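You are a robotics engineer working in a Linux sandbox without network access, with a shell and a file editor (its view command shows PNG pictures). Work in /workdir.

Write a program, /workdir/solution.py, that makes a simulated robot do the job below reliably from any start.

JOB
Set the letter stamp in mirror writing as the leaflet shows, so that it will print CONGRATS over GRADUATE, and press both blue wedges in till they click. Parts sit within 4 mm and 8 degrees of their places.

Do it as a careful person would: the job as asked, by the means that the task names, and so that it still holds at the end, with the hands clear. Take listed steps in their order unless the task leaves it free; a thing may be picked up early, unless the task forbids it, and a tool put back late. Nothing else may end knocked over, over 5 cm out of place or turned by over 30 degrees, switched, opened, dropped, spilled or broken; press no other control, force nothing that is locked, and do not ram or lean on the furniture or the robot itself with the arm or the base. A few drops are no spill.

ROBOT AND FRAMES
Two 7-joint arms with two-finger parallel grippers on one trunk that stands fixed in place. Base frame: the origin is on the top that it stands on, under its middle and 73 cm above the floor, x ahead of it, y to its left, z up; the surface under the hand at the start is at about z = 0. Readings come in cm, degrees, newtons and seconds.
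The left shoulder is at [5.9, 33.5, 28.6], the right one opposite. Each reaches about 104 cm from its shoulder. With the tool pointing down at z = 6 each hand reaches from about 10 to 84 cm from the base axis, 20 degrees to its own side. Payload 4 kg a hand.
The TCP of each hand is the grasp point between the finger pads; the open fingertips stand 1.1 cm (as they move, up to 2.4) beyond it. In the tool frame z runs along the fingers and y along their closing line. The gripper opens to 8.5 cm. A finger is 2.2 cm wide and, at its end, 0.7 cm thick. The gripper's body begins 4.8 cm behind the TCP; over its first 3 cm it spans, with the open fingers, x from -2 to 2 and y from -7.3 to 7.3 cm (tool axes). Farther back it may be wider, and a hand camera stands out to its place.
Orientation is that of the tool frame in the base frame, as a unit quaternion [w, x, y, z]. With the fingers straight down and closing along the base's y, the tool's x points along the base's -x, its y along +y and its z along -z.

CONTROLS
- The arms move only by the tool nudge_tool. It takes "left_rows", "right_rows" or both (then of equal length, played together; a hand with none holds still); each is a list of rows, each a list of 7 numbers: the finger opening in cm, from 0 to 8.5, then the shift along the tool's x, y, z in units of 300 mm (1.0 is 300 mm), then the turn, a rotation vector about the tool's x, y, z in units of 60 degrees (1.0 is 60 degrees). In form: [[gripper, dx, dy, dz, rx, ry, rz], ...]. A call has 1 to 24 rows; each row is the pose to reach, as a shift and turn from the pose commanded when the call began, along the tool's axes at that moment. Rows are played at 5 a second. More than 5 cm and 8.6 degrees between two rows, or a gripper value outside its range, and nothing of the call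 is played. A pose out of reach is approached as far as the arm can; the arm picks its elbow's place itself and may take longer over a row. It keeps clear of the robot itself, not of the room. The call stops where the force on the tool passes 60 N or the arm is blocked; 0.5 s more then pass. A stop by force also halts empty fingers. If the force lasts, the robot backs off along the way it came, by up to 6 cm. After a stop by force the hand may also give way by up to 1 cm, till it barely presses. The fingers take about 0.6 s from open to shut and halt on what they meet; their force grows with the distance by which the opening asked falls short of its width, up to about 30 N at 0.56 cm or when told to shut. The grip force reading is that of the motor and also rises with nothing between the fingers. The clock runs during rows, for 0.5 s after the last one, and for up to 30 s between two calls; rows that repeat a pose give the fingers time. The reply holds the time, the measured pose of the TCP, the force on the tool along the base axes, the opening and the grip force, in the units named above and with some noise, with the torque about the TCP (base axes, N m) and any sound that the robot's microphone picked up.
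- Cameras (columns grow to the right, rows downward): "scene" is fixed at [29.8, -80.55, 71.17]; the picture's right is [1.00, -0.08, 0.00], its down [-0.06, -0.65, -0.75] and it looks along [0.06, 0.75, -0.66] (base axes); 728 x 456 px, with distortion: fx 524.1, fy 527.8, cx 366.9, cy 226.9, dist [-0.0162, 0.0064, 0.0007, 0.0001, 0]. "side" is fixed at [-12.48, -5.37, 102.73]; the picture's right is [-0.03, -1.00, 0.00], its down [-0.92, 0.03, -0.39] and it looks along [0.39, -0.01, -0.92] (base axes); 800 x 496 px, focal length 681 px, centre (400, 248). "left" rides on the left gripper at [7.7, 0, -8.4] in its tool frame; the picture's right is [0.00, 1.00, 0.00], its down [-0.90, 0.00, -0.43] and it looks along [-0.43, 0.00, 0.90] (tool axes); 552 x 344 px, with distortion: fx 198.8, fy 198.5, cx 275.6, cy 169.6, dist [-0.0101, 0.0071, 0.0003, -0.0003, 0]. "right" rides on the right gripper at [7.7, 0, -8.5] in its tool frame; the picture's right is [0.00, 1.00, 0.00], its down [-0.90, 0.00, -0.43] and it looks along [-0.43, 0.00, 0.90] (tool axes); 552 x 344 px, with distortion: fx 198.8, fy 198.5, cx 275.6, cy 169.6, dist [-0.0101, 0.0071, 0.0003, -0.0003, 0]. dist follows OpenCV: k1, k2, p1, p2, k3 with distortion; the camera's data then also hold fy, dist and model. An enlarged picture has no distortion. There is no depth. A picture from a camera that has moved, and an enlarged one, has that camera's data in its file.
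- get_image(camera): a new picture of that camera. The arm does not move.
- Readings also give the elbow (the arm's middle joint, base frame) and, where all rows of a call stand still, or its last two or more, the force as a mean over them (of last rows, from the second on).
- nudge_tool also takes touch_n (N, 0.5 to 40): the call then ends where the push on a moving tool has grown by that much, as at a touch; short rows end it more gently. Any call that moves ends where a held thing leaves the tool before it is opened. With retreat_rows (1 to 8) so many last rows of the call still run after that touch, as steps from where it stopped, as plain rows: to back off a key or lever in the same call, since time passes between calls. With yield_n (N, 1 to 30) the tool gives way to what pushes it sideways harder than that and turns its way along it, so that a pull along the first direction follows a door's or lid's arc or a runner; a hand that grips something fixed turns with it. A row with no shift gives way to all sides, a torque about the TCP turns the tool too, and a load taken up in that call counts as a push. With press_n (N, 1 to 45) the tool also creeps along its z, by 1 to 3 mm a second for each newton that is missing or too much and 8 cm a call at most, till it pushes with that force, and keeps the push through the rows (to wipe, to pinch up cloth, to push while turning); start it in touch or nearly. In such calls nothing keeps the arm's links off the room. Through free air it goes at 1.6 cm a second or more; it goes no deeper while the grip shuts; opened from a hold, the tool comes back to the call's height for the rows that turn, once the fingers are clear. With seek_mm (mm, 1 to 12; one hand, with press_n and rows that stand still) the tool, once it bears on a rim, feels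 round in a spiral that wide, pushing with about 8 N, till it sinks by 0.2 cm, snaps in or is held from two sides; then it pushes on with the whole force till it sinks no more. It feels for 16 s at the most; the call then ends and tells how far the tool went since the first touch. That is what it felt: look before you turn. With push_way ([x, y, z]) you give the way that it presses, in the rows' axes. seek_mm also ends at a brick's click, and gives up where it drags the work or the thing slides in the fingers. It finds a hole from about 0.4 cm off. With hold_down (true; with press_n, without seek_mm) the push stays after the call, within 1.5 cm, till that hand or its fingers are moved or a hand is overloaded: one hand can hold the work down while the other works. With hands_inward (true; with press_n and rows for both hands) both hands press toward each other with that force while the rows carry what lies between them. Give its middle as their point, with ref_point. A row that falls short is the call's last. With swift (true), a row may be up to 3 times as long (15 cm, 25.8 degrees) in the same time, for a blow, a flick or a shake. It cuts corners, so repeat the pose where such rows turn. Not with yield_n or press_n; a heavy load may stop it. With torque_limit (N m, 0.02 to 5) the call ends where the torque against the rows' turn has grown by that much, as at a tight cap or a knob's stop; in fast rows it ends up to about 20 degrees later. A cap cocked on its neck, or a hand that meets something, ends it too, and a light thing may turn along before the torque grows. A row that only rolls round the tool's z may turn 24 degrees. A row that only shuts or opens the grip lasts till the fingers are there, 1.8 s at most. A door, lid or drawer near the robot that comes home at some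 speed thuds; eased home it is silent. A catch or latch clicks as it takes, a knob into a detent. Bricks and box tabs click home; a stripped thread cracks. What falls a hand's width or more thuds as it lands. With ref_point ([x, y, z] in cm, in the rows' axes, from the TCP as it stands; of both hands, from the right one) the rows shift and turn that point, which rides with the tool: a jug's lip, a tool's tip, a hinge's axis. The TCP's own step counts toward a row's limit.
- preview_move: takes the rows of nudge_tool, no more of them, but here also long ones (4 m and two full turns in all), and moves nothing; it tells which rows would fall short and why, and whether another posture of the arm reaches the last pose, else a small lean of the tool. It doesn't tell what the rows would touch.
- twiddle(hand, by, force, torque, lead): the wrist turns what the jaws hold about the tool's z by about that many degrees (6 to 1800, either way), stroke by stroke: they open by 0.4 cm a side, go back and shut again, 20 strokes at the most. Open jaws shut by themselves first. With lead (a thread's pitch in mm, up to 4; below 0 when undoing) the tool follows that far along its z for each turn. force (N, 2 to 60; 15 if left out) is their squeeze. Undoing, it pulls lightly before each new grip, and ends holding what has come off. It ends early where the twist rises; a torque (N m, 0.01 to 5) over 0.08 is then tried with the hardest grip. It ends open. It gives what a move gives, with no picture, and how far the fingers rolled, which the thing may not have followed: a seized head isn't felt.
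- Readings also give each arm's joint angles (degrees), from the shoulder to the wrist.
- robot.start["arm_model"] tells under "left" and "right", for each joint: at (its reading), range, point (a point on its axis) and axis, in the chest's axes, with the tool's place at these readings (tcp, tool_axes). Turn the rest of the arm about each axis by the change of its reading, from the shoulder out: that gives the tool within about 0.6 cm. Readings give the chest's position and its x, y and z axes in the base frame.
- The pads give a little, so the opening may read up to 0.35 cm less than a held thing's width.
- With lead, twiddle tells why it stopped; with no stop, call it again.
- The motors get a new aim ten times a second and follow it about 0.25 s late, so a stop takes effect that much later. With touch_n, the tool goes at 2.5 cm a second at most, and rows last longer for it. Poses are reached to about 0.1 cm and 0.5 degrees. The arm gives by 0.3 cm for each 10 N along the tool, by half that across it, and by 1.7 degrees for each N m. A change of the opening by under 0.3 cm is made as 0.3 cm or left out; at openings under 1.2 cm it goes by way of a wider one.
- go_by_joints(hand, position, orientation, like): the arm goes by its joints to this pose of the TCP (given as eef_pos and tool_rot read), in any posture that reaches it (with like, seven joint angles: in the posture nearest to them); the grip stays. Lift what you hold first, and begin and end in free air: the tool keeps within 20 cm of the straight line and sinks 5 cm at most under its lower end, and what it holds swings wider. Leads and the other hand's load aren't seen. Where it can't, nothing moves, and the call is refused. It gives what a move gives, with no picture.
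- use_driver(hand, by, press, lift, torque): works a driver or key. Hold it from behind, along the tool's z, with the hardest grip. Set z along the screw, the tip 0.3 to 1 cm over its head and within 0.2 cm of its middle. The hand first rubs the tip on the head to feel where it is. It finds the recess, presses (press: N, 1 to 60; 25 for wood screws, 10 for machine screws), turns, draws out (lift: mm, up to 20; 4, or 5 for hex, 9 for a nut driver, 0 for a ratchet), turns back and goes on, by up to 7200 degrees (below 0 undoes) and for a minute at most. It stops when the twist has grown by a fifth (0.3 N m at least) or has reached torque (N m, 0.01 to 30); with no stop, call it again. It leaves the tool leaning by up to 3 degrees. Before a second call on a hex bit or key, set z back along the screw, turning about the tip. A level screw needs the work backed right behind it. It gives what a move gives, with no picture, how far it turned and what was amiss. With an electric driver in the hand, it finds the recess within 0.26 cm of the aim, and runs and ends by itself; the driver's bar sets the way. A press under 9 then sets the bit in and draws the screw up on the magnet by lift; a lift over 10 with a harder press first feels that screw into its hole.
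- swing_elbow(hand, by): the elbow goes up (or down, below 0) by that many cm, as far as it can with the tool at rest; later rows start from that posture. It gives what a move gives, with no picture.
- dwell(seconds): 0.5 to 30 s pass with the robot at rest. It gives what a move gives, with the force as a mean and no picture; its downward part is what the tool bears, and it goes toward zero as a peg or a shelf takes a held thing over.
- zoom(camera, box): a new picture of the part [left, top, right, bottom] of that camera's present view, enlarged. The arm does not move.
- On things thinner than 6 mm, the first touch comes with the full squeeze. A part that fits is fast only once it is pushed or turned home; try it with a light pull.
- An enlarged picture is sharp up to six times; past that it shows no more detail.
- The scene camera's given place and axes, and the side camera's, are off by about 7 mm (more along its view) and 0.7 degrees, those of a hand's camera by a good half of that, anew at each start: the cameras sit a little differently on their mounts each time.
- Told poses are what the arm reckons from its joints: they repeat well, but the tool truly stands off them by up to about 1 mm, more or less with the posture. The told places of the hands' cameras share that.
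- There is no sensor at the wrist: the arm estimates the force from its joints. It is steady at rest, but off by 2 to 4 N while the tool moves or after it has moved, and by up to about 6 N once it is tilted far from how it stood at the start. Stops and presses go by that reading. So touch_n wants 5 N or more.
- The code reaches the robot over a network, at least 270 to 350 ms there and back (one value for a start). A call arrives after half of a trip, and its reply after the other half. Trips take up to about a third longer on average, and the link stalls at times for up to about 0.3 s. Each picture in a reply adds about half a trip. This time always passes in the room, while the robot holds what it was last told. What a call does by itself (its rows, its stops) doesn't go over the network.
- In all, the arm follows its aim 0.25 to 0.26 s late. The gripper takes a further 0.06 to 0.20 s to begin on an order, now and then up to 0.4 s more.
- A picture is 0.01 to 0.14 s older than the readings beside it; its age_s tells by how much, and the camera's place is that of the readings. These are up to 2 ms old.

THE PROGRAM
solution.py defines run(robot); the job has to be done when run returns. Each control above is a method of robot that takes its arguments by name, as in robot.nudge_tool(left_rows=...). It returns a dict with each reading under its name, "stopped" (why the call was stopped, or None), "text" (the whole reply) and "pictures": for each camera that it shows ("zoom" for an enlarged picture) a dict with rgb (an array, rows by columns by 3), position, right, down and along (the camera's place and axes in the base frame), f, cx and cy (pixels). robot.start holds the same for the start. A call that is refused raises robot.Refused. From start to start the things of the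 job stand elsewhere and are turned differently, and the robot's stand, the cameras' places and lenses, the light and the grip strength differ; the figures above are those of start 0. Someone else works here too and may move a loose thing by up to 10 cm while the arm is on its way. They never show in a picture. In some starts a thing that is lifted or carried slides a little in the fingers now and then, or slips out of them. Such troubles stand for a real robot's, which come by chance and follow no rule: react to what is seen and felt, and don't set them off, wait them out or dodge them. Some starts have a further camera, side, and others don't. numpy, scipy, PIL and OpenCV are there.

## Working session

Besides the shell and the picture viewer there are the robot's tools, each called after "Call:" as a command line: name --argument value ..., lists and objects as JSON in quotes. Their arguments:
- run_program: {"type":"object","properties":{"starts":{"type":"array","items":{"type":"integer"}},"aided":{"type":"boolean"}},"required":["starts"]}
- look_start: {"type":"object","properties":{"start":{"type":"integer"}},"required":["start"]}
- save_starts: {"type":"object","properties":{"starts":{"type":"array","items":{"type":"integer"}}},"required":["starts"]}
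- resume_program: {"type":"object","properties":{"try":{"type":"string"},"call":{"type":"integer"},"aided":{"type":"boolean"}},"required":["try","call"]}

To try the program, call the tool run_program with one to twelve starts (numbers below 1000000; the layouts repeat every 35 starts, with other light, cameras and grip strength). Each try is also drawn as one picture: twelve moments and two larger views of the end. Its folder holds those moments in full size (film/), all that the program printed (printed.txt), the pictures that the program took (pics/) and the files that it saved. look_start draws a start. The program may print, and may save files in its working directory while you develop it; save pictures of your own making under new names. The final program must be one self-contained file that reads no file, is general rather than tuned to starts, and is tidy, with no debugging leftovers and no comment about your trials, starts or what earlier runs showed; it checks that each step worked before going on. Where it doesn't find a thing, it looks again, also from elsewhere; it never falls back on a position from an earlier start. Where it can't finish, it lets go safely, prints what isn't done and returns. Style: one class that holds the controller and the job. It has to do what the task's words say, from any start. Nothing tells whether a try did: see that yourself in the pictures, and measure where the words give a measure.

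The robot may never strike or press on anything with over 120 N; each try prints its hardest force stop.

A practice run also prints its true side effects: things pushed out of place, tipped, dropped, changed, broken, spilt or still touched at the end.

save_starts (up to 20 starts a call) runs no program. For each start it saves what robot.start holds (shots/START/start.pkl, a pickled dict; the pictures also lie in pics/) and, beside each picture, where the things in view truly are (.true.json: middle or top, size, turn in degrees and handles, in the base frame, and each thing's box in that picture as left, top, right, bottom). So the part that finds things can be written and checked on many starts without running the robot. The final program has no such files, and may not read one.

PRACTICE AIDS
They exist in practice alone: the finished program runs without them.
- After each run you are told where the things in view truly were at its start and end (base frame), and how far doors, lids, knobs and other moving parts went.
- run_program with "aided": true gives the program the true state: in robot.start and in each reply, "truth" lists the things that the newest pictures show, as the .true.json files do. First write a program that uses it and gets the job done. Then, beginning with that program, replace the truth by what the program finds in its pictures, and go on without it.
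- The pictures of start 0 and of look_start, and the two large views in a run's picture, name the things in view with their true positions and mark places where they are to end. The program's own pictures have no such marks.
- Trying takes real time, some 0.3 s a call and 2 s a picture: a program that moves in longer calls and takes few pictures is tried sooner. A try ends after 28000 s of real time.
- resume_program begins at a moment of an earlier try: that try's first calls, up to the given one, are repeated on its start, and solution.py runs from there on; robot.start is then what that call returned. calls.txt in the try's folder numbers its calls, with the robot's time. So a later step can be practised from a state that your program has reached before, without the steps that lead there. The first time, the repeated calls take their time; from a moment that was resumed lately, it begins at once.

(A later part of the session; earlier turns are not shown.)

```bash
cd /workdir && cat src/c_see.py src/d_survey.py
```

```text
    # ------------------------------------------------------------------ pictures

    def look(self, hand, point=None, radius=3.0):
        """A picture from the hand's camera: all of it, or enlarged round a point."""
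        size, corner = PICTURE, np.zeros(2)
        if point is not None:
            lens = self.robot.start['pictures'][hand]
            local = apply(inv(self.tool(hand) @ self.mount[hand]), point)
            size = PICTURE * np.clip(2 * radius * lens['f'] / local[2] / PICTURE[1], 1 / 6, 1)
            centre = local[:2] / local[2] * lens['f'] + (lens['cx'], lens['cy'])
            corner = np.clip(centre - size / 2, 0, PICTURE - size)
        box = [int(round(v)) for v in (*corner, *(corner + size))]
        reply = self.robot.zoom(camera=hand, box=box)
        return self.develop(hand, reply['pictures']['zoom'], self.state[hand + '_grip_width'])

    def develop(self, hand, picture, opening):
        """Balances a picture's colours, splits it into layers and marks where the fingers hide it."""
        rgb = cv2.GaussianBlur(picture['rgb'].astype(np.float32), (0, 0), 0.8)
        if hand not in self.white:
            self.white[hand] = self.find_white(rgb)
        rgb /= self.white[hand]
        red, green, blue = rgb.transpose(2, 0, 1)
        face = cv2.GaussianBlur(np.log(green + 8) - 0.8 * np.log(blue + 8), (0, 0), picture['f'] / 800)
        tool = self.camera_pose(picture) @ inv(self.told_mount[hand])
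        view = SimpleNamespace(
            hand=hand, tool=tool, pose=tool @ self.mount[hand], rgb=rgb,
            f=picture['f'], centre=np.array([picture['cx'], picture['cy']]) - 0.5,
            layers=np.stack([300 * face, blue, 2.5 * ((red + blue) / 2 - green),
                             150 * (blue - red) / (rgb.mean(2) + 60)]),
            clear=np.ones(green.shape, np.uint8))
        for low, high in hand_boxes(opening)[:8]:
            corners = self.project(view, apply(tool, list(itertools.product(*zip(low, high)))))
            cv2.fillConvexPoly(view.clear, cv2.convexHull(corners.astype(np.int32)), 0)
        view.clear = cv2.erode(view.clear, np.ones((7, 7), np.uint8), borderValue=0)
        return view

    @staticmethod
    def camera_pose(picture):
        axes = np.stack([picture['right'], picture['down'], picture['along']], 1)
        return frame(picture['position'], Rotation.from_matrix(axes).as_rotvec(degrees=True))

    @staticmethod
    def find_white(rgb):
        """The colour cast, from the grey and white things in a picture."""
        pixels = rgb[(rgb[..., 1] > 60) & (rgb[..., 1] < 235)]
        tints = np.log((pixels + 6) / (pixels[:, 1:2] + 6))
        white = np.median(tints[abs(tints[:, 0] - tints[:, 2]) < 0.25], 0)
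        for _ in range(3):
            white = np.median(tints[norm(tints - white, axis=1) < 0.1], 0)
        return np.exp(white)

    @staticmethod
    def project(view, points, pose=None):
        local = apply(inv(view.pose if pose is None else pose), points)
        return local[..., :2] / np.maximum(local[..., 2:], 0.1) * view.f + view.centre

    def sample(self, view, points):
        """The colours at an array of points in the room; NaN where they are hidden."""
        pixels = self.project(view, points).astype(np.float32)
        colours = cv2.remap(view.rgb, pixels, None, cv2.INTER_LINEAR)
        colours[cv2.remap(view.clear, pixels, None, cv2.INTER_NEAREST) == 0] = np.nan
        return colours

    @staticmethod
    def tints(colours):
        """How pink, how blue and how warm colours are, whatever their brightness."""
        red, green, blue = np.moveaxis(np.log(np.maximum(colours, 0) + 12), -1, 0)
        lit = np.clip(colours.max(-1) / 25 - 1, 0, 1)
        return (np.clip(((red + blue) / 2 - green - 0.03) / 0.08, 0, 1) * lit * (blue - red < 0.25),
                np.clip((blue - red - 0.3) / 0.3, 0, 1) * lit * (red + blue - 2 * green > -0.4),
                red - blue)

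    # ------------------------------------------------------------------ fitting shapes to edges

    def outline(self, kind, eye):
        """The edges of a thing that show from the point eye, all in the thing's frame."""
        if kind == 'holder':
            return self.holder_edges()
        body, layer = (WEDGE_BODY, BLUENESS) if kind == WEDGE else (TILE_BODY, PINKNESS)
        facing = body.equations[:, :3] @ unit(eye) + body.equations[:, 3] / norm(eye) > 0.15
        edges = []
        for face, corner in zip(*np.nonzero(facing[:, None] & ~facing[body.neighbors])):
            inner, start, end = body.points[np.roll(body.simplices[face], -corner)]
            edges.append(edge(start, end, unit(start - inner), layer, 0.12))
        if kind in GLYPHS and unit(eye)[2] > 0.3:
            x, y, dx, dy = GLYPHS[kind].rim.T
            wall_shows = -dy * (eye[0] - x) + dx * (eye[1] - y) > 0
            z, zero = np.where(wall_shows, TILE_HALF[2], LETTER_TOP), np.zeros(len(x))
            edges.append(np.c_[x, y, z, dx, dy, zero, dy, -dx, zero, zero + FACE_TINT])
        return np.vstack(edges)

    def holder_edges(self):
        """The holder's rim and the rims of the slots, as far as these are empty."""
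        (length, width, _), (end, half) = HOLDER_HALF, SLOT_HALF
        edges = []
        for s in (1, -1):
            edges += [edge((1 - length, s * width, 0), (length - 1, s * width, 0), (0, s, 0), BLUE, 0.3),
                      edge((s * length, 1 - width, 0), (s * length, width - 1, 0), (s, 0, 0), BLUE, 0.2)]
        for y, count in zip(ROW_Y, self.filled):
            free = end - count * (2 * TILE_HALF[0]) - (0.8 if count else 0.1)
            for s in (1, -1):
                if free > 1 - end:
                    edges.append(edge((0.1 - end, y + s * half, 0), (free, y + s * half, 0), (0, -s, 0), BLUE, 0.2))
                if count == 0 or (s < 0 and free > -end):
                    edges.append(edge((s * end, y - 1.1, 0), (s * end, y + 1.1, 0), (-s, 0, 0), BLUE, 0.15))
        return np.vstack(edges)

    def find_edges(self, view, kind, pose, reach):
        """Searches across each edge of a thing, so many cm to either side, for the picture's edge."""
        eye = apply(inv(pose), view.pose[:3, 3])
        edges = self.outline(kind, eye)
        points, layer = edges[:, :3], edges[:, 9].astype(int)
        pixels, along, across = (self.project(view, apply(pose, points + 0.01 * way))
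                                 for way in (0, edges[:, 3:6], edges[:, 6:9]))
        along = unit(along - pixels)
        normal = along[:, ::-1] * (1, -1)
        normal *= np.sign(np.sum(normal * (across - pixels), 1))[:, None]
        scale = view.f / norm(eye)
        span = max(reach * scale, 1.5)
        steps = np.arange(-np.ceil(span) - 1.5, np.ceil(span) + 1.6, 0.5)
        probes = (pixels[:, None, None] + normal[:, None, None] * steps[:, None, None]
                  + along[:, None, None] * np.array([[-1.5], [0], [1.5]]))
        where = [np.broadcast_to(layer[:, None, None], probes.shape[:3]), probes[..., 1], probes[..., 0]]
        profile = ndimage.map_coordinates(view.layers, where, order=1).mean(2)
        seen = ndimage.map_coordinates(view.clear, [pixels[:, 1], pixels[:, 0]], order=0) > 0
        fall = (profile[:, :-4] - profile[:, 4:]) * np.exp(-0.5 * (steps[2:-2] / span / 1.5) ** 2)
        best, each = np.argmax(fall[:, 1:-1], 1) + 1, np.arange(len(fall))
        before, peak, after = (fall[each, best + k] for k in (-1, 0, 1))
        offset = steps[best + 2] + np.clip((before - after) / np.minimum(before - 2 * peak + after, -1e-6), -2, 2) / 4
        weight = np.clip(peak / 4 - 1, 0, 1) * seen
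        for k in set(layer[seen]):
            weight[layer == k] *= np.clip(3 * peak[layer == k] / max(np.median(peak[seen & (layer == k)]), 1), 0, 1)
        close = abs(offset) < max(0.045 * scale, 0.8)
        return SimpleNamespace(points=points, pixels=pixels + normal * offset[:, None], normal=normal,
                               weight=weight, span=span, seen=seen.mean(),
                               support=np.sum(weight * close) / max(seen.sum(), 20))

    def misfit(self, view, found, pose, camera=None):
        return np.sum((self.project(view, apply(pose, found.points), camera) - found.pixels) * found.normal, 1)

    @staticmethod
    def solve(residuals, size, finds):
        """Robust least squares; the residuals are those of the edges found, then those of the priors."""
        weight = np.concatenate([found.weight for found in finds])
        span = np.concatenate([np.full(len(found.weight), found.span) for found in finds])
        start = residuals(np.zeros(size))
        slope = np.stack([residuals(step) - start for step in 1e-3 * np.eye(size)], 1) / 1e-3
        step, trust = np.zeros(size), np.ones(len(start))
        for _ in range(6):
            error = (start + slope @ step)[:len(weight)]
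            trust[:len(weight)] = np.sqrt(weight / (1 + (3 * error / span) ** 2)) / (0.5 + span / 4)
            step = np.linalg.lstsq(slope * trust[:, None], -start * trust, rcond=None)[0]
        return step

    def fit(self, view, kind, pose, spread, reaches=(0.25, 0.15, 0.08, 0.05), anchor=None):
        """Fits a thing's pose to a picture; it is expected within spread (cm, degrees) of the anchor."""
        back = inv(pose if anchor is None else anchor)
        for reach in reaches:
            found = self.find_edges(view, kind, pose, reach)

            def residuals(step):
                moved = pose @ frame(step[:3], step[3:])
                return np.r_[self.misfit(view, found, moved), twist(back @ moved) / spread]

            step = self.solve(residuals, 6, [found])
            pose = pose @ frame(step[:3], step[3:])
        found = self.find_edges(view, kind, pose, 0.12)
        thing = SimpleNamespace(kind=kind, pose=pose, score=found.support, seen=found.seen)
        if kind in GLYPHS:
            face = ndimage.map_coordinates(view.layers[FACE_TINT], self.project(view, apply(pose, FACE)).T[::-1], order=1)
            thing.score = (thing.score + unit(face - face.mean()) @ GLYPHS[kind].face) / 2
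        return thing

    # ------------------------------------------------------------------ finding things

    def spots(self, view, centre=None):
        """Pink and blue patches of a part's size, as (is it blue, point), nearest to centre first."""
        points = TABLE + (0, 0, 1)
        if centre is not None:
            points = lattice(np.arange(-6, 6, 0.1), np.arange(-6, 6, 0.1), [0])[:, :, 0] + centre
        cell = points[1, 0, 0] - points[0, 0, 0]
        found = []
        for blue, tint in enumerate(self.tints(self.sample(view, points))[:2]):
            tint = ndimage.gaussian_filter(np.nan_to_num(tint), 0.7 / cell)
            peaks = (tint > 0.35) & (tint == ndimage.maximum_filter(tint, round(2 / cell)))
            found += [(bool(blue), point) for point in points[peaks]]
        return sorted(found, key=lambda spot: norm(spot[1] - (view.pose[:3, 3] if centre is None else centre)))

    def guess_letters(self, view, point):
        """The likeliest letters and poses for a tile near a point, by matching its face."""
        scale = view.f / norm(view.pose[:3, 3] - point)
        image = np.pad(cv2.GaussianBlur(view.layers[FACE_TINT], (0, 0), 0.05 * scale), 1, 'edge')
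        tilts = [(0, 0, 0)] + [(14 * np.cos(a), 14 * np.sin(a), 0) for a in np.radians(range(0, 360, 60))]
        poses = [frame(point, tilt) @ frame(turn=(0, 0, yaw)) for tilt in tilts for yaw in range(0, 180, 10)]
        shifts = apply(view.pose, lattice(*[np.linspace(-0.66, 0.66, 12)] * 2, [0]).reshape(-1, 3)) - view.pose[:3, 3]
        pixels = (np.array([self.project(view, apply(pose, FACE)) for pose in poses])[:, None]
                  + (self.project(view, point + shifts) - self.project(view, point))[:, None])
        pixels = np.clip(pixels + 1.5, 0, np.array(image.shape[::-1]) - 1).astype(np.int32)
        faces = image[pixels[..., 1], pixels[..., 0]]
        faces = unit(faces - faces.mean(-1, keepdims=True))
        guesses = []
        for letter, shape in GLYPHS.items():
            for flip in (0,) if letter in SYMMETRIC else (0, 180):
                match = faces @ (shape.face[::-1] if flip else shape.face).astype(np.float32)
                i, j = np.unravel_index(np.argmax(match), match.shape)
                guesses.append((match[i, j], letter, frame(shifts[j]) @ poses[i] @ frame(turn=(0, 0, flip))))
        return [guess[1:] for guess in sorted(guesses, key=lambda guess: -guess[0])[:4]]

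    def identify(self, view, blue, point):
        """The part that best explains the patch at a point."""
        if blue:
            guesses = [(WEDGE, frame(point, (0, 0, yaw))) for yaw in range(0, 180, 20)]
        else:
            guesses = self.guess_letters(view, point)
        fits = []
        for kind, pose in guesses:
            level = frame(point, (0, 0, np.degrees(np.arctan2(pose[1, 0], pose[0, 0]))))
            reaches = (0.5, 0.35) * blue + (0.25, 0.15, 0.08, 0.05)
            fits.append(self.fit(view, kind, pose, (1, 1, 0.15, 6, 6, 30), reaches, level))
        return max(fits, key=lambda part: part.score)

    def match_holder(self, view):
        """The holder in a wide picture, by its light frame, its dark slots and its blue triangles."""
        x, y = np.moveaxis(abs(lattice(np.arange(-10.4, 10.5, 0.4), np.arange(-5.2, 5.3, 0.4))), -1, 0)
        inside = (x < HOLDER_HALF[0]) & (y < HOLDER_HALF[1])
        slots = (x < SLOT_HALF[0]) & (abs(y - ROW_Y[0]) < SLOT_HALF[1])
        pattern = cv2.GaussianBlur(np.float32(0.5 * inside - slots), (0, 0), 0.7)
        ground = lattice(*[np.arange(-48, 48, 0.4)] * 2, [0])[:, :, 0]
        guesses = []
        for yaw in range(0, 180, 5):
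            points = apply(frame((30, view.pose[1, 3], HOLDER_TOP), (0, 0, yaw)), ground)
            colours = self.sample(view, points)
            pink, blue, _ = self.tints(colours)
            light = np.float32(colours[..., 2] * (1 - 0.7 * pink) * (1 - 0.7 * blue))
            light[np.isnan(light)] = np.nanmedian(light)
            light += np.random.default_rng(0).normal(0, 3, light.shape)
            match = cv2.matchTemplate(light, pattern, cv2.TM_CCOEFF_NORMED)
            i, j = np.unravel_index(np.argmax(match), match.shape)
            guesses.append((match[i, j], frame(points[i + len(x) // 2, j + len(x[0]) // 2], (0, 0, yaw))))
        pose = max(guesses, key=lambda guess: guess[0])[1]
        pose = max((pose, pose @ frame(turn=(0, 0, 180))), key=lambda turned: self.triangles(view, turned))
        return self.fit(view, 'holder', pose, (1, 1, 0.2, 1, 1, 5), (0.7, 0.5, 0.3, 0.2, 0.1))

    def triangles(self, view, pose):
        """Above 0 if the picture shows the triangles where this pose of the holder has them."""
        marks = lattice(TRIANGLE_X + np.linspace(-0.6, 0.6, 7), np.linspace(-1.4, 1.4, 15), [0]).reshape(-1, 3)
        ends = [apply(pose, (marks + (0, y, 0)) * (s, 1, 1)) for s in (1, -1) for y in ROW_Y]
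        cool = -self.tints(self.sample(view, np.array(ends)))[2]
        contrast = np.sort(cool, 1)[:, -6] - np.median(cool, 1)
        return np.nansum((np.minimum(contrast, 0.25) - 0.1) * (1, 1, -1, -1))

    # ------------------------------------------------------------------ surveying the table

    def overlook(self, hand, x, y):
        """A wide picture of the table from above the point (x, y), or None."""
        self.opening[hand] = WIDE
        return self.look(hand) if self.travel(hand, upright((x, y, 28), 90 * SIDE[hand])) else None

    def survey(self):
        """Finds the holder, the free room, the cameras' true places and the parts."""
        for hand in SIDE:
            x, y, z = self.aim[hand][:3, 3]
            self.move(hand, frame((min(38 - x, 0), 0, max(28 - z, 0))) @ self.aim[hand], 4.5)
            self.active = hand
            self.use(None)
        views = [self.overlook(hand, 33, y * side) for hand, side in SIDE.items() for y in STATIONS[::-1]]
        views = [view for view in views if view]
        self.find_holder(views)
        self.map_room(views)
        for hand in ('right', 'left'):
            self.calibrate(hand)
            for view in views:
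                view.pose = view.tool @ self.mount[view.hand]
            self.map_room(views)
            self.scan([(hand, 33, y * SIDE[hand]) for y in STATIONS])

    def find_holder(self, views=()):
        """Finds the holder in the pictures, else in new ones from one place after another."""
        fresh = (self.overlook(hand, x, y * side) for x in (33, 24) for y in (-2, 14, 30) for hand, side in SIDE.items())
        for batch in itertools.chain([views], ([view] for view in fresh if view)):
            fits = [holder for holder in map(self.match_holder, batch) if holder.score > 0.8 and holder.seen > 0.4]
            if fits:
                self.holder = max(fits, key=lambda holder: holder.score * holder.seen)
                return
        raise Trouble('the holder was not found')

    def map_room(self, views):
        """Works out the distance to the things at the back of the table and to the robot's columns."""
        x, y = TABLE[..., 0], TABLE[..., 1]
        corners = apply(self.holder.pose, lattice(*[(-v, v) for v in HOLDER_HALF + 0.5]).reshape(-1, 3) - (0, 0, 0.75))
        table = np.zeros(x.shape, bool)
        for view in views:
            colours = cv2.GaussianBlur(self.sample(view, TABLE), (5, 5), 1)
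            pink, blue, warm = self.tints(colours)
            table |= (warm > 0.62 * np.median(warm[warm > 0.15])) | (pink > 0.3) | (blue > 0.3)
            middle = (x > 18) & (x < 38) & (abs(y) < 30) & (warm < 0.15)
            if middle.sum() * CELL ** 2 > 100:
                patches = ndimage.label(warm < np.median(warm[middle]) + 0.045)[0]
                table |= np.isin(patches, patches[middle & (patches > 0)])
            eye = view.pose[:3, 3]
            shadow = eye + (corners - eye) * (eye[2] / (eye[2] - corners[:, 2:])) - TABLE[0, 0]
            mask = np.zeros(x.shape, np.uint8)
            table |= cv2.fillConvexPoly(mask, cv2.convexHull(np.int32(shadow[:, 1::-1] / CELL)), 1) > 0
        across = y[0, table[(x[:, 0] > 15) & (x[:, 0] < 33)].mean(0) > 0.6]
        behind = ~table & (x > 33) & (y > across.min() + 2) & (y < across.max() - 2)
        blocked = ndimage.binary_opening(behind, np.ones((11, 11)))
        patches = ndimage.label(blocked)[0]
        blocked = np.logical_or.accumulate(blocked & np.isin(patches, patches[x > 58]), 0)
        self.blocked = blocked
        height = (blocked * np.maximum(TUB_HEIGHT, LEAFLET_SLOPE * CELL * np.cumsum(blocked, 0)))[::2, ::2, None]
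        x, y, z = x[::2, ::2, None], y[::2, ::2, None], np.arange(0, 44, 2 * CELL)
        room = ndimage.distance_transform_edt(z >= height, 2 * CELL) - TUB_FLARE * np.minimum(z / TUB_HEIGHT, 1)
        for column in self.shoulder.values():
            room = np.minimum(room, np.hypot(x - 6, y - column[1]) - 4.7)
        self.room = np.minimum(room, np.hypot(x, y) - np.where(z < 6, 5, 6.5))

    def calibrate(self, hand):
        """Finds how the camera truly sits on the hand, from pictures of the holder from all sides."""
        self.opening[hand] = WIDE
        views = []
        for roll, lean, offset in CALIBRATION_VIEWS:
            polar = self.to_polar(hand, upright(self.holder.pose[:3, 3], 0))
            pose = self.from_polar(hand, (*polar[:3], roll, 0, 0)) @ frame(turn=(0, lean, 0)) @ frame(offset)
            if (len(views) < 6 and self.reach(hand, pose) > 0 and self.clearance([pose], WIDE) > 1
                    and self.travel(hand, pose)):
                view = self.look(hand, self.holder.pose[:3, 3], 9)
                holder = self.match_holder(view)
                if holder.score > 0.8:
                    if views and norm(holder.pose[:3, 3] - self.holder.pose[:3, 3]) > 1.5:
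                        views = []
                    views.append((view, holder.pose))
                    self.holder = holder
        if len(views) < 4:
            raise Trouble(f'the {hand} camera could not be calibrated')
        first = views[0][1]
        views = [(view, pose if pose[:3, 0] @ first[:3, 0] > 0 else pose @ frame(turn=(0, 0, 180))) for view, pose in views]
        finds = [self.find_edges(view, 'holder', pose, 0.1) for view, pose in views]
        if sum(self.triangles(view, pose) for view, pose in views) < 0:
            first = first @ frame(turn=(0, 0, 180))
            finds = [self.find_edges(view, 'holder', pose @ frame(turn=(0, 0, 180)), 0.1) for view, pose in views]
        mount, holder = self.told_mount[hand], first
        for span in (40, 10, 4, 2):
            def residuals(step):
                camera, pose = mount @ frame(step[:3], step[3:6]), holder @ frame(step[6:9], step[9:])
                errors = [self.misfit(view, found, pose, view.tool @ camera) for (view, _), found in zip(views, finds)]
                return np.concatenate(errors + [twist(inv(self.told_mount[hand]) @ camera) / 0.5])

            for found in finds:
                found.span = span
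            step = self.solve(residuals, 12, finds)
            mount, holder = mount @ frame(step[:3], step[3:6]), holder @ frame(step[6:9], step[9:])
        self.mount[hand], self.holder.pose = mount, holder

    def on_table(self, point):
        """Whether a loose part could lie at this point."""
        i, j = np.clip((point[:2] - TABLE[0, 0, :2]) / CELL, 0, np.array(TABLE.shape[:2]) - 1).astype(int)
        return (not self.blocked[i, j] and norm(point[:2]) > 6.5
                and any(abs(apply(inv(self.holder.pose), point)[:2]) > HOLDER_HALF[:2]))

    def scan(self, stations):
        """Looks from each station for parts that are not yet known well."""
        for hand, x, y in stations:
            view = self.overlook(hand, x, y)
            for blue, point in self.spots(view) if view else ():
                slant = norm(point[:2] - view.pose[:2, 3]) / view.pose[2, 3]
                known = [part for part in self.parts if norm(part.pose[:2, 3] - point[:2]) < 1.5]
                if self.on_table(point) and slant < 1.3 and not any(part.score > SURE for part in known):
                    self.note(self.examine(hand, blue, point))

    def examine(self, hand, blue, point):
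        """The part of that colour which lies nearest to the point in an enlarged picture, or None."""
        view = self.look(hand, point)
        spots = [spot for spot in self.spots(view, np.r_[point[:2], 1]) if spot[0] == blue]
        return self.identify(view, *spots[0]) if spots and norm(spots[0][1][:2] - point[:2]) < 1.8 else None

    def note(self, part):
        """Keeps a part on the list, unless a better view of it is there."""
        if part is not None and part.score > DOUBTFUL and part.seen > 0.7:
            same = [old for old in self.parts if norm(old.pose[:2, 3] - part.pose[:2, 3]) < 1.5]
            if all(old.score < part.score for old in same):
                self.parts = [old for old in self.parts if not any(old is one for one in same)] + [part]
```

```bash
cd /workdir && cat src/e_job.py src/dev_base.py src/dev_ins.py src/dev_wedge.py off.py common.py
```

```text
    # ------------------------------------------------------------------ planning

    def place(self, row, index):
        """The pose of a row's tile, counted from the first letter; the wedge comes after the last."""
        x = SLOT_HALF[0] - TILE_HALF[0] - index * PITCH if index < len(ROWS[row]) else WEDGE_X
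        return self.holder.pose @ frame((x, ROW_Y[row], TILE_HALF[2] - SLOT_DEPTH))

    @staticmethod
    def grip(kind, yaw, lean, shift, height):
        """The tool's pose in a part's frame, with the pads' lowest corner so high above the part's foot."""
        tip = (shift, 0, height - TILE_HALF[2] + 1.1 * abs(np.sin(np.radians(lean))))
        return frame(turn=(0, 0, yaw)) @ upright(tip, 0) @ frame(turn=(0, lean, 0)) @ frame((0, 0, -TIP))

    @staticmethod
    def hover(pose):
        """The pose from which the tool looks at a part before it goes in."""
        return pose @ frame((0, 0, HOVER / pose[2, 2]))

    def effort(self, hand, poses, opening, ignore):
        """How awkward a set of tool poses is; infinite if they can't be had."""
        reach = min(self.reach(hand, pose) for pose in poses)
        roll = abs(self.to_polar(hand, poses[0])[3] - 180)
        if reach < 0 or roll > 172:
            return np.inf
        room = self.clearance(poses, opening, ignore)
        if room < 0.02:
            return np.inf
        return 3 * max(0.4 - room, 0) + 0.1 * max(4 - reach, 0) + 0.03 * max(roll - 140, 0) + roll / 1000

    def pick_effort(self, hand, part, pose, opening):
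        hover = self.hover(pose)
        return (self.effort(hand, [*self.line(hover, pose, 1.0)[::-1], hover, raised(pose, LIFT)], opening, part)
                + 0.3 * (hand != self.active))

    def direct_plans(self, part, target):
        """Ways to take a part straight to its place, the easiest first."""
        plans = []
        turns = (0, 180) if part.kind in SYMMETRIC else (0,)
        for hand, yaw, lean in itertools.product(SIDE, (0, 180), (0, 12, -12, 24, -24)):
            shift = half_size(part.kind)[0] - 1.2 - abs(lean) / 100
            grip = self.grip(part.kind, yaw, lean, -shift if yaw else shift, GRIP_HEIGHT - abs(lean) / 200)
            setting = self.effort(hand, [target @ grip, self.hover(target @ grip)], 3.0, self.holder)
            for turn, spare in itertools.product(turns, SPARE) if setting < np.inf else ():
                pose = part.pose @ frame(turn=(0, 0, turn))
                opening = 2 * TILE_HALF[1] + spare
                cost = setting + self.pick_effort(hand, part, pose @ grip, opening) + abs(lean) / 24 + SPARE[0] - spare
                plans.append(SimpleNamespace(cost=cost, hand=hand, part=part, pose=pose, grip=grip, opening=opening,
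                                             width=2 * TILE_HALF[1], goal=target))
        return sorted((plan for plan in plans if plan.cost < np.inf), key=lambda plan: plan.cost)

    def relay_plans(self, part, target):
        """Ways to put a part down where it can be taken to its place from, the easiest first."""
        plans = []
        leans = (0, 15, -15, 30, -30, 45, -45, 55, -55)
        for hand, yaw, lean, shift, spare in itertools.product(SIDE, range(0, 360, 90), leans, (0, 0.5, -0.5), SPARE):
            width = 2 * half_size(part.kind)[0 if yaw % 180 else 1]
            grip = self.grip(part.kind, yaw, lean, shift - lean / 90, 0.65 - abs(lean) / 250)
            cost = (self.pick_effort(hand, part, part.pose @ grip, width + spare)
                    + abs(lean) / 40 + abs(shift) + SPARE[0] - spare)
            plans.append(SimpleNamespace(cost=cost, hand=hand, part=part, pose=part.pose, grip=grip,
                                         opening=width + spare, width=width))
        for plan in sorted((plan for plan in plans if plan.cost < np.inf), key=lambda plan: plan.cost)[:30]:
            plan.goal = self.free_spot(plan, target)
            if plan.goal is not None:
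                yield plan

    def free_spot(self, plan, target):
        """A pose on the open table for the part of a plan, from which it can go straight to the target."""
        spots = lattice(np.arange(22, 40, 3), np.arange(-27, 28, 3), [1.1]).reshape(-1, 3)
        beyond = np.maximum(abs(apply(inv(self.holder.pose), spots)[:, :2]) - HOLDER_HALF[:2], 0)
        free = np.min([norm(beyond, axis=1) + 1] + [norm(spots - part.pose[:3, 3], axis=1) for part in self.parts], 0)
        order = np.argsort(norm(spots - (31, plan.pose[1, 3] / 2, 0), axis=1) / 10 - np.minimum(free, 7))
        parts = self.parts
        self.parts = [part for part in parts if part is not plan.part]
        try:
            for spot in spots[order[:8]]:
                options = []
                for yaw in range(0, 360, 45):
                    part = SimpleNamespace(kind=plan.part.kind, pose=frame(spot, (0, 0, yaw)))
                    cost = self.pick_effort(plan.hand, part, part.pose @ plan.grip, plan.opening)
                    onward = self.direct_plans(part, target) if cost < np.inf else []
                    if onward:
                        options.append((cost + onward[0].cost, part.pose))
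                if options:
                    return min(options, key=lambda option: option[0])[1]
            return None
        finally:
            self.parts = parts

    def feasible(self, plan):
        """Whether there is a free path for a plan that the robot says it can follow."""
        hand, start, end = plan.hand, plan.pose @ plan.grip, plan.goal @ plan.grip
        self.use(hand)
        self.opening[hand] = plan.opening
        there = self.route(hand, self.hover(start))
        onward = self.route(hand, raised(end, LIFT), raised(start, LIFT))
        return (there is not None and onward is not None and self.in_reach(hand, there, [start])
                and self.in_reach(hand, there[-1:], [start], onward, [end]))

    def choose(self, kind, target):
        """The next thing to carry so that a part of this kind gets to the target."""
        wanted = [part for part in self.parts if part.kind == kind]
        direct = sorted((plan for part in wanted for plan in self.direct_plans(part, target)), key=lambda plan: plan.cost)
        near = [other for part in wanted for other in self.parts if 0 < norm(other.pose[:3, 3] - part.pose[:3, 3]) < 5]
        relays = (itertools.islice(self.relay_plans(part, target), 10) for part in wanted + near)
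        for plan in itertools.chain(direct[:8], itertools.chain.from_iterable(relays)):
            if self.feasible(plan):
                return plan
        raise Trouble(f'no way was found to grip {name(kind)}')

    # ------------------------------------------------------------------ handling parts

    def forget(self, part):
        self.parts = [other for other in self.parts if other is not part]

    def pick(self, plan):
        """Looks at the plan's part once more, grips it and lifts it; tells whether it is in the hand."""
        hand, kind = plan.hand, plan.part.kind
        self.opening[hand] = plan.opening
        if not self.travel(hand, self.hover(plan.pose @ plan.grip)):
            return False
        part = self.examine(hand, kind == WEDGE, plan.pose[:3, 3])
        self.forget(plan.part)
        if part is None or part.score < DOUBTFUL:
            return False
        turns = (0, 180) if kind in SYMMETRIC else (0,)
        pose = min((part.pose @ frame(turn=(0, 0, turn)) for turn in turns),
                   key=lambda pose: norm(turn_of(inv(plan.pose) @ pose)))
        change = twist(inv(plan.pose) @ pose)
        if part.kind != kind or norm(change[:3]) > 0.6 or norm(change[3:]) > 10:
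            self.note(part)
            return False
        goal = pose @ plan.grip
        if (self.move(hand, goal @ frame((0, 0, -2)))
                and self.move(hand, goal, 0.5, touch_n=GENTLE)):
            grip = inv(pose) @ self.tool(hand)
            if abs(self.set_fingers(hand, 0.0) - plan.width + 0.1) < 0.3:
                grip[:3, 3] -= plan.grip[:3, 1] * (plan.grip[:3, 1] @ grip[:3, 3])
                grip[:3, :3] = plan.grip[:3, :3]
                self.held = SimpleNamespace(hand=hand, kind=kind, grip=grip, width=plan.width)
                return self.move(hand, raised(goal, LIFT)) and self.holding()
        self.let_go(hand, plan.opening)
        return False

    def holding(self):
        return abs(self.state[self.held.hand + '_grip_width'] - self.held.width + 0.1) < 0.3

    def let_go(self, hand, opening):
        """Opens the fingers and draws them back."""
        self.held = None
        self.set_fingers(hand, opening)
        self.move(hand, self.hover(self.aim[hand]))

    def check_grip(self):
        """Measures how the part sits between the fingers."""
        held = self.held
        view = self.look(held.hand, (self.tool(held.hand) @ inv(held.grip))[:3, 3], 1.8)
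        pose = view.tool @ inv(held.grip)
        part = self.fit(view, held.kind, pose, (0.02, 0.1, 0.02, 1, 3, 1), (0.15, 0.1, 0.06, 0.04))
        held.grip = inv(part.pose) @ view.tool

    def check_holder(self, hand):
        """Measures the holder's pose anew; tells whether it is still about where it was."""
        view = self.look(hand)
        holder = self.fit(view, 'holder', self.holder.pose, (1, 1, 0.1, 0.3, 0.3, 3), (0.4, 0.2, 0.1, 0.06))
        if holder.score > 0.8:
            self.holder = holder
            return True
        return False

    def settle(self, hand, goal):
        """Moves to a pose and takes out the sideways error that the joints' friction leaves."""
        bias = np.eye(4)
        for _ in range(4):
            self.move(hand, goal @ bias)
            error = twist(inv(goal) @ self.tool(hand))
            if abs(error[1]) < 0.05 and abs(error[0]) < 0.1:
                break
            bias = bias @ frame(-0.7 * error[:3])
        return bias

    def insert(self, row, index):
        """Lowers the held part into its slot and slides it up to its neighbour."""
        hand, wedge = self.held.hand, self.held.kind == WEDGE
        for _ in range(4):
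            self.check_grip()
            if not self.check_holder(hand):
                return False
            target, grip = self.place(row, index), self.held.grip
            entry = target @ frame((0 if wedge else -LEAD, 0, SLOT_DEPTH))
            self.move(hand, entry @ frame((0, 0, 1.2)) @ grip)
            bias = self.settle(hand, entry @ frame((0, 0, 0.3)) @ grip)
            self.move(hand, entry @ frame((0, 0, -0.35)) @ grip @ bias, 0.25)
            reached = twist(inv(entry) @ self.tool(hand) @ inv(grip))
            if reached[2] < -0.18:
                self.move(hand, target @ frame((0, reached[1], 0.05)) @ grip, 0.2)
                return True
            self.move(hand, raised(target @ grip, LIFT))
        return False

    def is_set(self, hand, kind, row, index):
        """Whether a picture shows this part down in its place."""
        target = self.place(row, index)
        view = self.look(hand, target[:3, 3], 2.5)
        part = self.fit(view, kind, target, (0.5, 0.2, 0.2, 5, 5, 5))
        error = twist(inv(target) @ part.pose)
        return part.score > DOUBTFUL and all(abs(error) < (0.3, 0.2, 0.3, 5, 6, 5))

    def press_wedge(self, row):
        pass

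    # ------------------------------------------------------------------ the job

    def fill(self, row, kind):
        """Gets one part into the next free place of a row."""
        index = self.filled[row]
        for _ in range(12):
            if not any(part.kind == kind for part in self.parts):
                self.scan([(hand, 33, y * side) for hand, side in SIDE.items() for y in STATIONS])
            target = self.place(row, index)
            plan = self.choose(kind, target)
            if not self.pick(plan):
                continue
            hand = plan.hand
            if not self.travel(hand, raised(plan.goal @ self.held.grip, LIFT)):
                raise Trouble('carry')
            if plan.goal is not target:
                self.move(hand, raised(plan.goal @ self.held.grip, 0.6))
                self.move(hand, raised(plan.goal @ self.held.grip, -0.5), 0.3, touch_n=6)
                part = SimpleNamespace(kind=plan.part.kind, pose=self.tool(hand) @ inv(self.held.grip), score=SURE)
                self.let_go(hand, plan.opening)
                self.parts.append(part)
            elif self.insert(row, index):
                self.let_go(hand, 3.0)
                if self.is_set(hand, kind, row, index):
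                    self.filled[row] += 1
                    return
                raise Trouble('not set')
            else:
                raise Trouble('insert')
        raise Trouble(f'{name(kind)} could not be set')

    def run(self):
        self.survey()
        for row, word in enumerate(ROWS):
            for kind in (*word, WEDGE):
                self.fill(row, kind)
            self.press_wedge(row)
        self.use(None)


import pickle, time
from PIL import Image
LOG=open('log.txt','w',buffering=1)
def log(*a): print(*[np.round(x,2).tolist() if isinstance(x,np.ndarray) else round(float(x),3) if isinstance(x,float) else x for x in a],file=LOG)
def brief(t): return None if t is None else '%s %s s%.2f v%.2f'%(t.kind,np.round(twist(t.pose),2).tolist(),t.score,t.seen)
class Dev(StampSetter):
    n=0
    def develop(self,hand,p,opening):
        self.n+=1
        pickle.dump(dict({k:v for k,v in p.items() if k!='rgb'},hand=hand,opening=opening,mount=self.told_mount[hand],cal=self.mount[hand],filled=list(self.filled),holder=self.holder and self.holder.pose),open('v%03d.pkl'%self.n,'wb'))
        log('view',self.n,hand,'f',p['f'])
        return super().develop(hand,p,opening)
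    def play(self,hand,poses,**kw):
        ok=super().play(hand,poses,**kw); s=self.state
        log('play',hand,len(poses),ok,'t',s['clock'],'at',np.array(s[hand+'_eef_pos']),'err',twist(inv(poses[-1])@self.tool(hand)),'F',s[hand+'_wrist_force'],'w',s[hand+'_grip_width'],s['stopped'],kw or '',*(() if ok and 'click' not in s['text'] and 'thud' not in s['text'] else (s['text'][:300].replace('\n',' / '),)),*((np.round(s[hand+'_joint angles']),) if len(poses)>4 else ()))
        return ok
    def identify(self,*a):
        t=super().identify(*a); log('identify',brief(t)); return t
    def match_holder(self,v):
        t=super().match_holder(v); log('match',brief(t),self.triangles(v,t.pose)); return t
    def calibrate(self,hand):
        super().calibrate(hand); log('cal',hand,twist(inv(self.told_mount[hand])@self.mount[hand]),brief(self.holder))
    def snap(self):
        k=self.robot.start.get('clock'); d={k:v for k,v in self.__dict__.items() if k not in('robot','state','room')}; d['room']=self.room.astype(np.float16)
        return d
    def survey(self):
        super().survey(); pickle.dump(self.snap(),open('survey.pkl','wb')); log('SURVEY',''.join(sorted(p.kind[0] for p in self.parts)),min(p.score for p in self.parts))
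    def fill(self,row,kind):
        log('FILL',row,kind,'t',self.state['clock']); t=time.time(); super().fill(row,kind); log('DONE',kind,time.time()-t)
    def choose(self,kind,target):
        t=time.time(); p=super().choose(kind,target); log('PLAN','direct' if p.goal is target else 'RELAY',p.hand,brief(p.part) if hasattr(p.part,'seen') else p.part.kind,'cost',p.cost,'grip',twist(p.grip@DOWN_),'open',p.opening,'%.1fs'%(time.time()-t)); return p
    def feasible(self,p):
        ok=super().feasible(p)
        if not ok: log('INFEASIBLE',p.hand,p.cost,twist(p.grip@DOWN_))
        return ok
    def in_reach(self,hand,*a):
        r=self.robot; outer=self
        class W:
            Refused=r.Refused
            def preview_move(s,**k):
                try: o=r.preview_move(**k)
                except r.Refused as e: log('REFUSED',str(e)[:200]); raise
                if 'fall short' in o['text']: log('PREVIEW',o['text'][:400].replace('\n',' / '))
                return o
        self.robot=W()
        try: return super().in_reach(hand,*a)
        finally: self.robot=r
    def check_grip(self):
        g=self.held.grip; r=super().check_grip(); log('grip',twist(g@inv(self.held.grip)),self.last.score,r); return r
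    def fit(self,*a,**k):
        self.last=super().fit(*a,**k); return self.last
    def check_holder(self,hand):
        H=self.holder.pose; ok=super().check_holder(hand); log('holder',ok,twist(inv(H)@self.last.pose),self.last.score,self.last.seen); return ok
    def is_set(self,hand,kind,row,index):
        ok=super().is_set(hand,kind,row,index); log('is_set',ok,kind,twist(inv(self.place(row,index))@self.last.pose),self.last.score); return ok
DOWN_=frame(turn=(0,180,0))
def run(robot):
    d=Dev(robot); d.survey()
    pickle.dump(dict(parts=d.parts,holder=d.holder,blocked=d.blocked,mount=d.mount,white=d.white,shoulder=d.shoulder),open('survey.pkl','wb'))
    print(''.join(sorted(p.kind[0] for p in d.parts)),min(p.score for p in d.parts))
    h='left'; part=[p for p in d.parts if p.kind=='N'][0]
    G=frame((-.3,0,-.72+.85+2.4))@upright((0,0,0),0)
    if not 30<d.to_polar(h,part.pose@G)[3]<330 or 1: 
        c=[part.pose,part.pose@frame(turn=(0,0,180))]; part.pose=min(c,key=lambda P:abs(d.to_polar(h,P@G)[3]-180))
    d.opening[h]=3.3
    d.travel(h,part.pose@G@frame((0,0,-4.5)))
    v=d.look(h,part.pose[:3,3],2.2); p=d.fit(v,'N',part.pose,(1,1,.15,6,6,30)); log('hover',brief(p),brief(part))
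    d.move(h,p.pose@G); log(d.set_fingers(h,0)); d.parts=[q for q in d.parts if q is not part]
    d.move(h,frame((0,0,3.5))@d.aim[h])
    def inhand(G):
        P=d.tool(h)@inv(G); v=d.look(h,P[:3,3],1.8); p=d.fit(v,'N',v.tool@inv(G),(.4,.1,.4,1,10,1)); g=inv(p.pose)@v.tool; log('inhand',twist(G@inv(g)),p.score); return g
    g=inhand(G)
    d.opening[h]=0
    def spot(x,y,z): return d.holder.pose@frame((x,2.25+y,z+.72))
    d.play(h,d.sweep(h,[d.to_polar(h,d.aim[h]),d.to_polar(h,spot(3,0,1.8)@g)]))
    def refit():
        v=d.look(h,d.holder.pose[:3,3],30); t=d.fit(v,'holder',d.holder.pose,(1,1,.1,.3,.3,3),(.4,.2,.1,.05)); log('holder',twist(inv(d.holder.pose)@t.pose),t.score,t.seen); d.holder=t; return v
    for dy in (0,.05,-.05,.1,-.1,.15,-.15,.2,-.2):
        log('=== dy',dy); refit(); g=inhand(g)
        d.move(h,spot(3,dy,.25)@g)
        log(' above',twist(inv(spot(3,0,0))@d.tool(h)@inv(g)))
        d.move(h,spot(3,dy,-.3)@g,.3)
        log(' in   ',twist(inv(spot(3,0,0))@d.tool(h)@inv(g)),d.state[h+'_wrist_force'])
        if dy==0:
            d.move(h,spot(3,dy,-.9)@g,.2)
            log(' floor',twist(inv(spot(3,0,0))@d.tool(h)@inv(g)),d.state[h+'_wrist_force']); refit(); inhand(g)
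        d.move(h,spot(3,0,1.8)@g)
    refit()
def run(robot):
    d=Dev.__new__(Dev); R='/workdir/runs/011_start0/'
    d.__dict__.update(pickle.load(open(R+'survey.pkl','rb'))); d.room=d.room.astype(float)
    d.robot=robot; d.state=dict(robot.start); d.aim={h:d.tool(h) for h in SIDE}; d.opening={'left':3.0,'right':8.5}; d.filled=[8,0]; d.active='left'
    d.holder.pose=pickle.load(open(R+'v086.pkl','rb'))['holder']; self=d; row=0
    h=self.active; T=self.place(row,8); self.set_fingers(h,0.0)
    g=frame((0,0,.72+TIP))@upright((0,0,0),0); g=min((g,frame(turn=(0,0,180))@g),key=lambda g:norm(turn_of(inv(self.aim[h])@T@g)))
    g=frame((-.5,0,0))@g
    self.move(h,T@frame((0,0,1.0))@g)
    self.move(h,T@frame((0,0,.3))@g); base=self.state['text']; print(base[:330])
    for F in (8,12,16,20,26,32,40):
        r=robot.nudge_tool(**self.rows(h,[self.aim[h]]*6),press_n=F); self.state.update(r)
        print(F,np.round(twist(inv(T)@self.tool(h)@inv(g)),2),r[h+'_wrist_force'],r['stopped'],[l for l in r['text'].split('\n') if not l.startswith(('left_','right_','chest','clock'))],[k for k in r if not k.startswith(('left_','right_','chest'))][3:])
    self.aim[h]=self.tool(h)
    self.move(h,T@frame((0,0,5.0))@g)
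    d.white=d.white; p=robot.zoom(camera='left',box=[230,150,322,208])
import sys,pickle,time,glob,os,subprocess
from PIL import Image
subprocess.run('cd src; cat a_head.py b_move.py c_see.py d_survey.py $(ls e_*.py 2>/dev/null) > ../core.py',shell=True)
exec(compile(open('core.py').read(),'core.py','exec'))
np.set_printoptions(precision=2,suppress=True,linewidth=200)
def brief(t): return None if t is None else '%s %s s%.2f v%.2f'%(t.kind,np.round(twist(t.pose),2).tolist(),t.score,t.seen)
def mk(d,survey=True):
    s=StampSetter.__new__(StampSetter); s.white={}; s.mount={}; s.told_mount={}; s.filled=[0,0]; s.dir=d; s.parts=[]; s.held=None; s.active=None
    s.files=sorted(glob.glob(d+'/pics/*_zoom.png'),key=lambda f:int(os.path.basename(f).split('_')[0]))
    s.shoulder={'left':np.array([5.9,33.5,28.6]),'right':np.array([5.9,-33.5,28.6])}
    if survey and os.path.exists(d+'/survey.pkl'): s.__dict__.update(pickle.load(open(d+'/survey.pkl','rb')))
    return s
def ld(s,n,cal=True):
    p=pickle.load(open(s.dir+'/v%03d.pkl'%n,'rb')); p['rgb']=np.array(Image.open(s.files[n-1]).convert('RGB'))
    h=p['hand']; s.told_mount[h]=p['mount']
    if cal or h not in s.mount: s.mount[h]=p['cal']
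    s.filled=p['filled']; v=s.develop(h,p,p['opening']); v.meta=p; return v
def draw(s,v,*ts,k=1):
    im=cv2.resize(v.meta['rgb'],None,fx=k,fy=k,interpolation=cv2.INTER_CUBIC)
    for t in ts:
        f=s.find_edges(v,t.kind,t.pose,.12)
        for u,w in zip((s.project(v,apply(t.pose,f.points))+.5)*k,f.weight): cv2.circle(im,(int(u[0]),int(u[1])),k//2,(0,255,0) if w>.5 else (255,0,0),-1)
    return im
def grid(ims,cols,out='v/a.png',w=None):
    if w: ims=[cv2.resize(im,(w,im.shape[0]*w//im.shape[1]),interpolation=cv2.INTER_AREA) for im in ims]
    H=max(i.shape[0] for i in ims); W=max(i.shape[1] for i in ims); A=np.zeros((H*((len(ims)+cols-1)//cols),W*cols,3),np.uint8)
    for k,im in enumerate(ims): A[k//cols*H:k//cols*H+im.shape[0],k%cols*W:k%cols*W+im.shape[1]]=im
    Image.fromarray(A).save(out)
def mapim(s,views):
    with np.errstate(all='ignore'):
        cs=np.array([s.sample(v,TABLE) for v in views]); d=np.array([norm(TABLE-v.pose[:3,3],axis=-1) for v in views]); d[np.isnan(cs[...,0])]=1e9
    im=np.nan_to_num(np.take_along_axis(cs,d.argmin(0)[None,...,None],0)[0]).clip(0,255).astype(np.uint8)
    b=s.blocked; im[b&~ndimage.binary_erosion(b)]=(255,0,0)
    return im[::-1,::-1].copy()
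import json, pickle, numpy as np
def truth(s):
    names={}
    for c in ['side','scene','left','right']:
        try: d=json.load(open(f'/workdir/shots/{s}/pics/000_{c}.true.json'))
        except: continue
        for t in d['things']: names[(t['name'],tuple(t['centre']))]=t
    return list(names.values())
def start(s):
    return pickle.load(open(f'/workdir/shots/{s}/start.pkl','rb'))
import cv2
def proj(p,P):
    d=np.asarray(P,float)-p['position']; z=d@p['along']; x=d@p['right']/z; y=d@p['down']/z
    if 'dist' in p:
        k1,k2,p1,p2,k3=p['dist']; r2=x*x+y*y; k=1+k1*r2+k2*r2*r2+k3*r2**3
        x,y=x*k+2*p1*x*y+p2*(r2+2*x*x), y*k+p1*(r2+2*y*y)+2*p2*x*y
    u=p['f']*x+p['cx']; v=p.get('fy',p['f'])*y+p['cy']
    return np.stack([np.where(z>0,u,-1e4),np.where(z>0,v,-1e4)],-1)
def ortho(p,z=0,x0=75,x1=-10,y0=70,y1=-70,res=0.25):
    X,Y=np.meshgrid(np.arange(x0,x1,-res),np.arange(y0,y1,-res),indexing='ij')
    uv=proj(p,np.stack([X,Y,X*0+z],-1)).astype(np.float32)
    return cv2.remap(p['rgb'],uv[...,0]-.5,uv[...,1]-.5,cv2.INTER_LINEAR)
```

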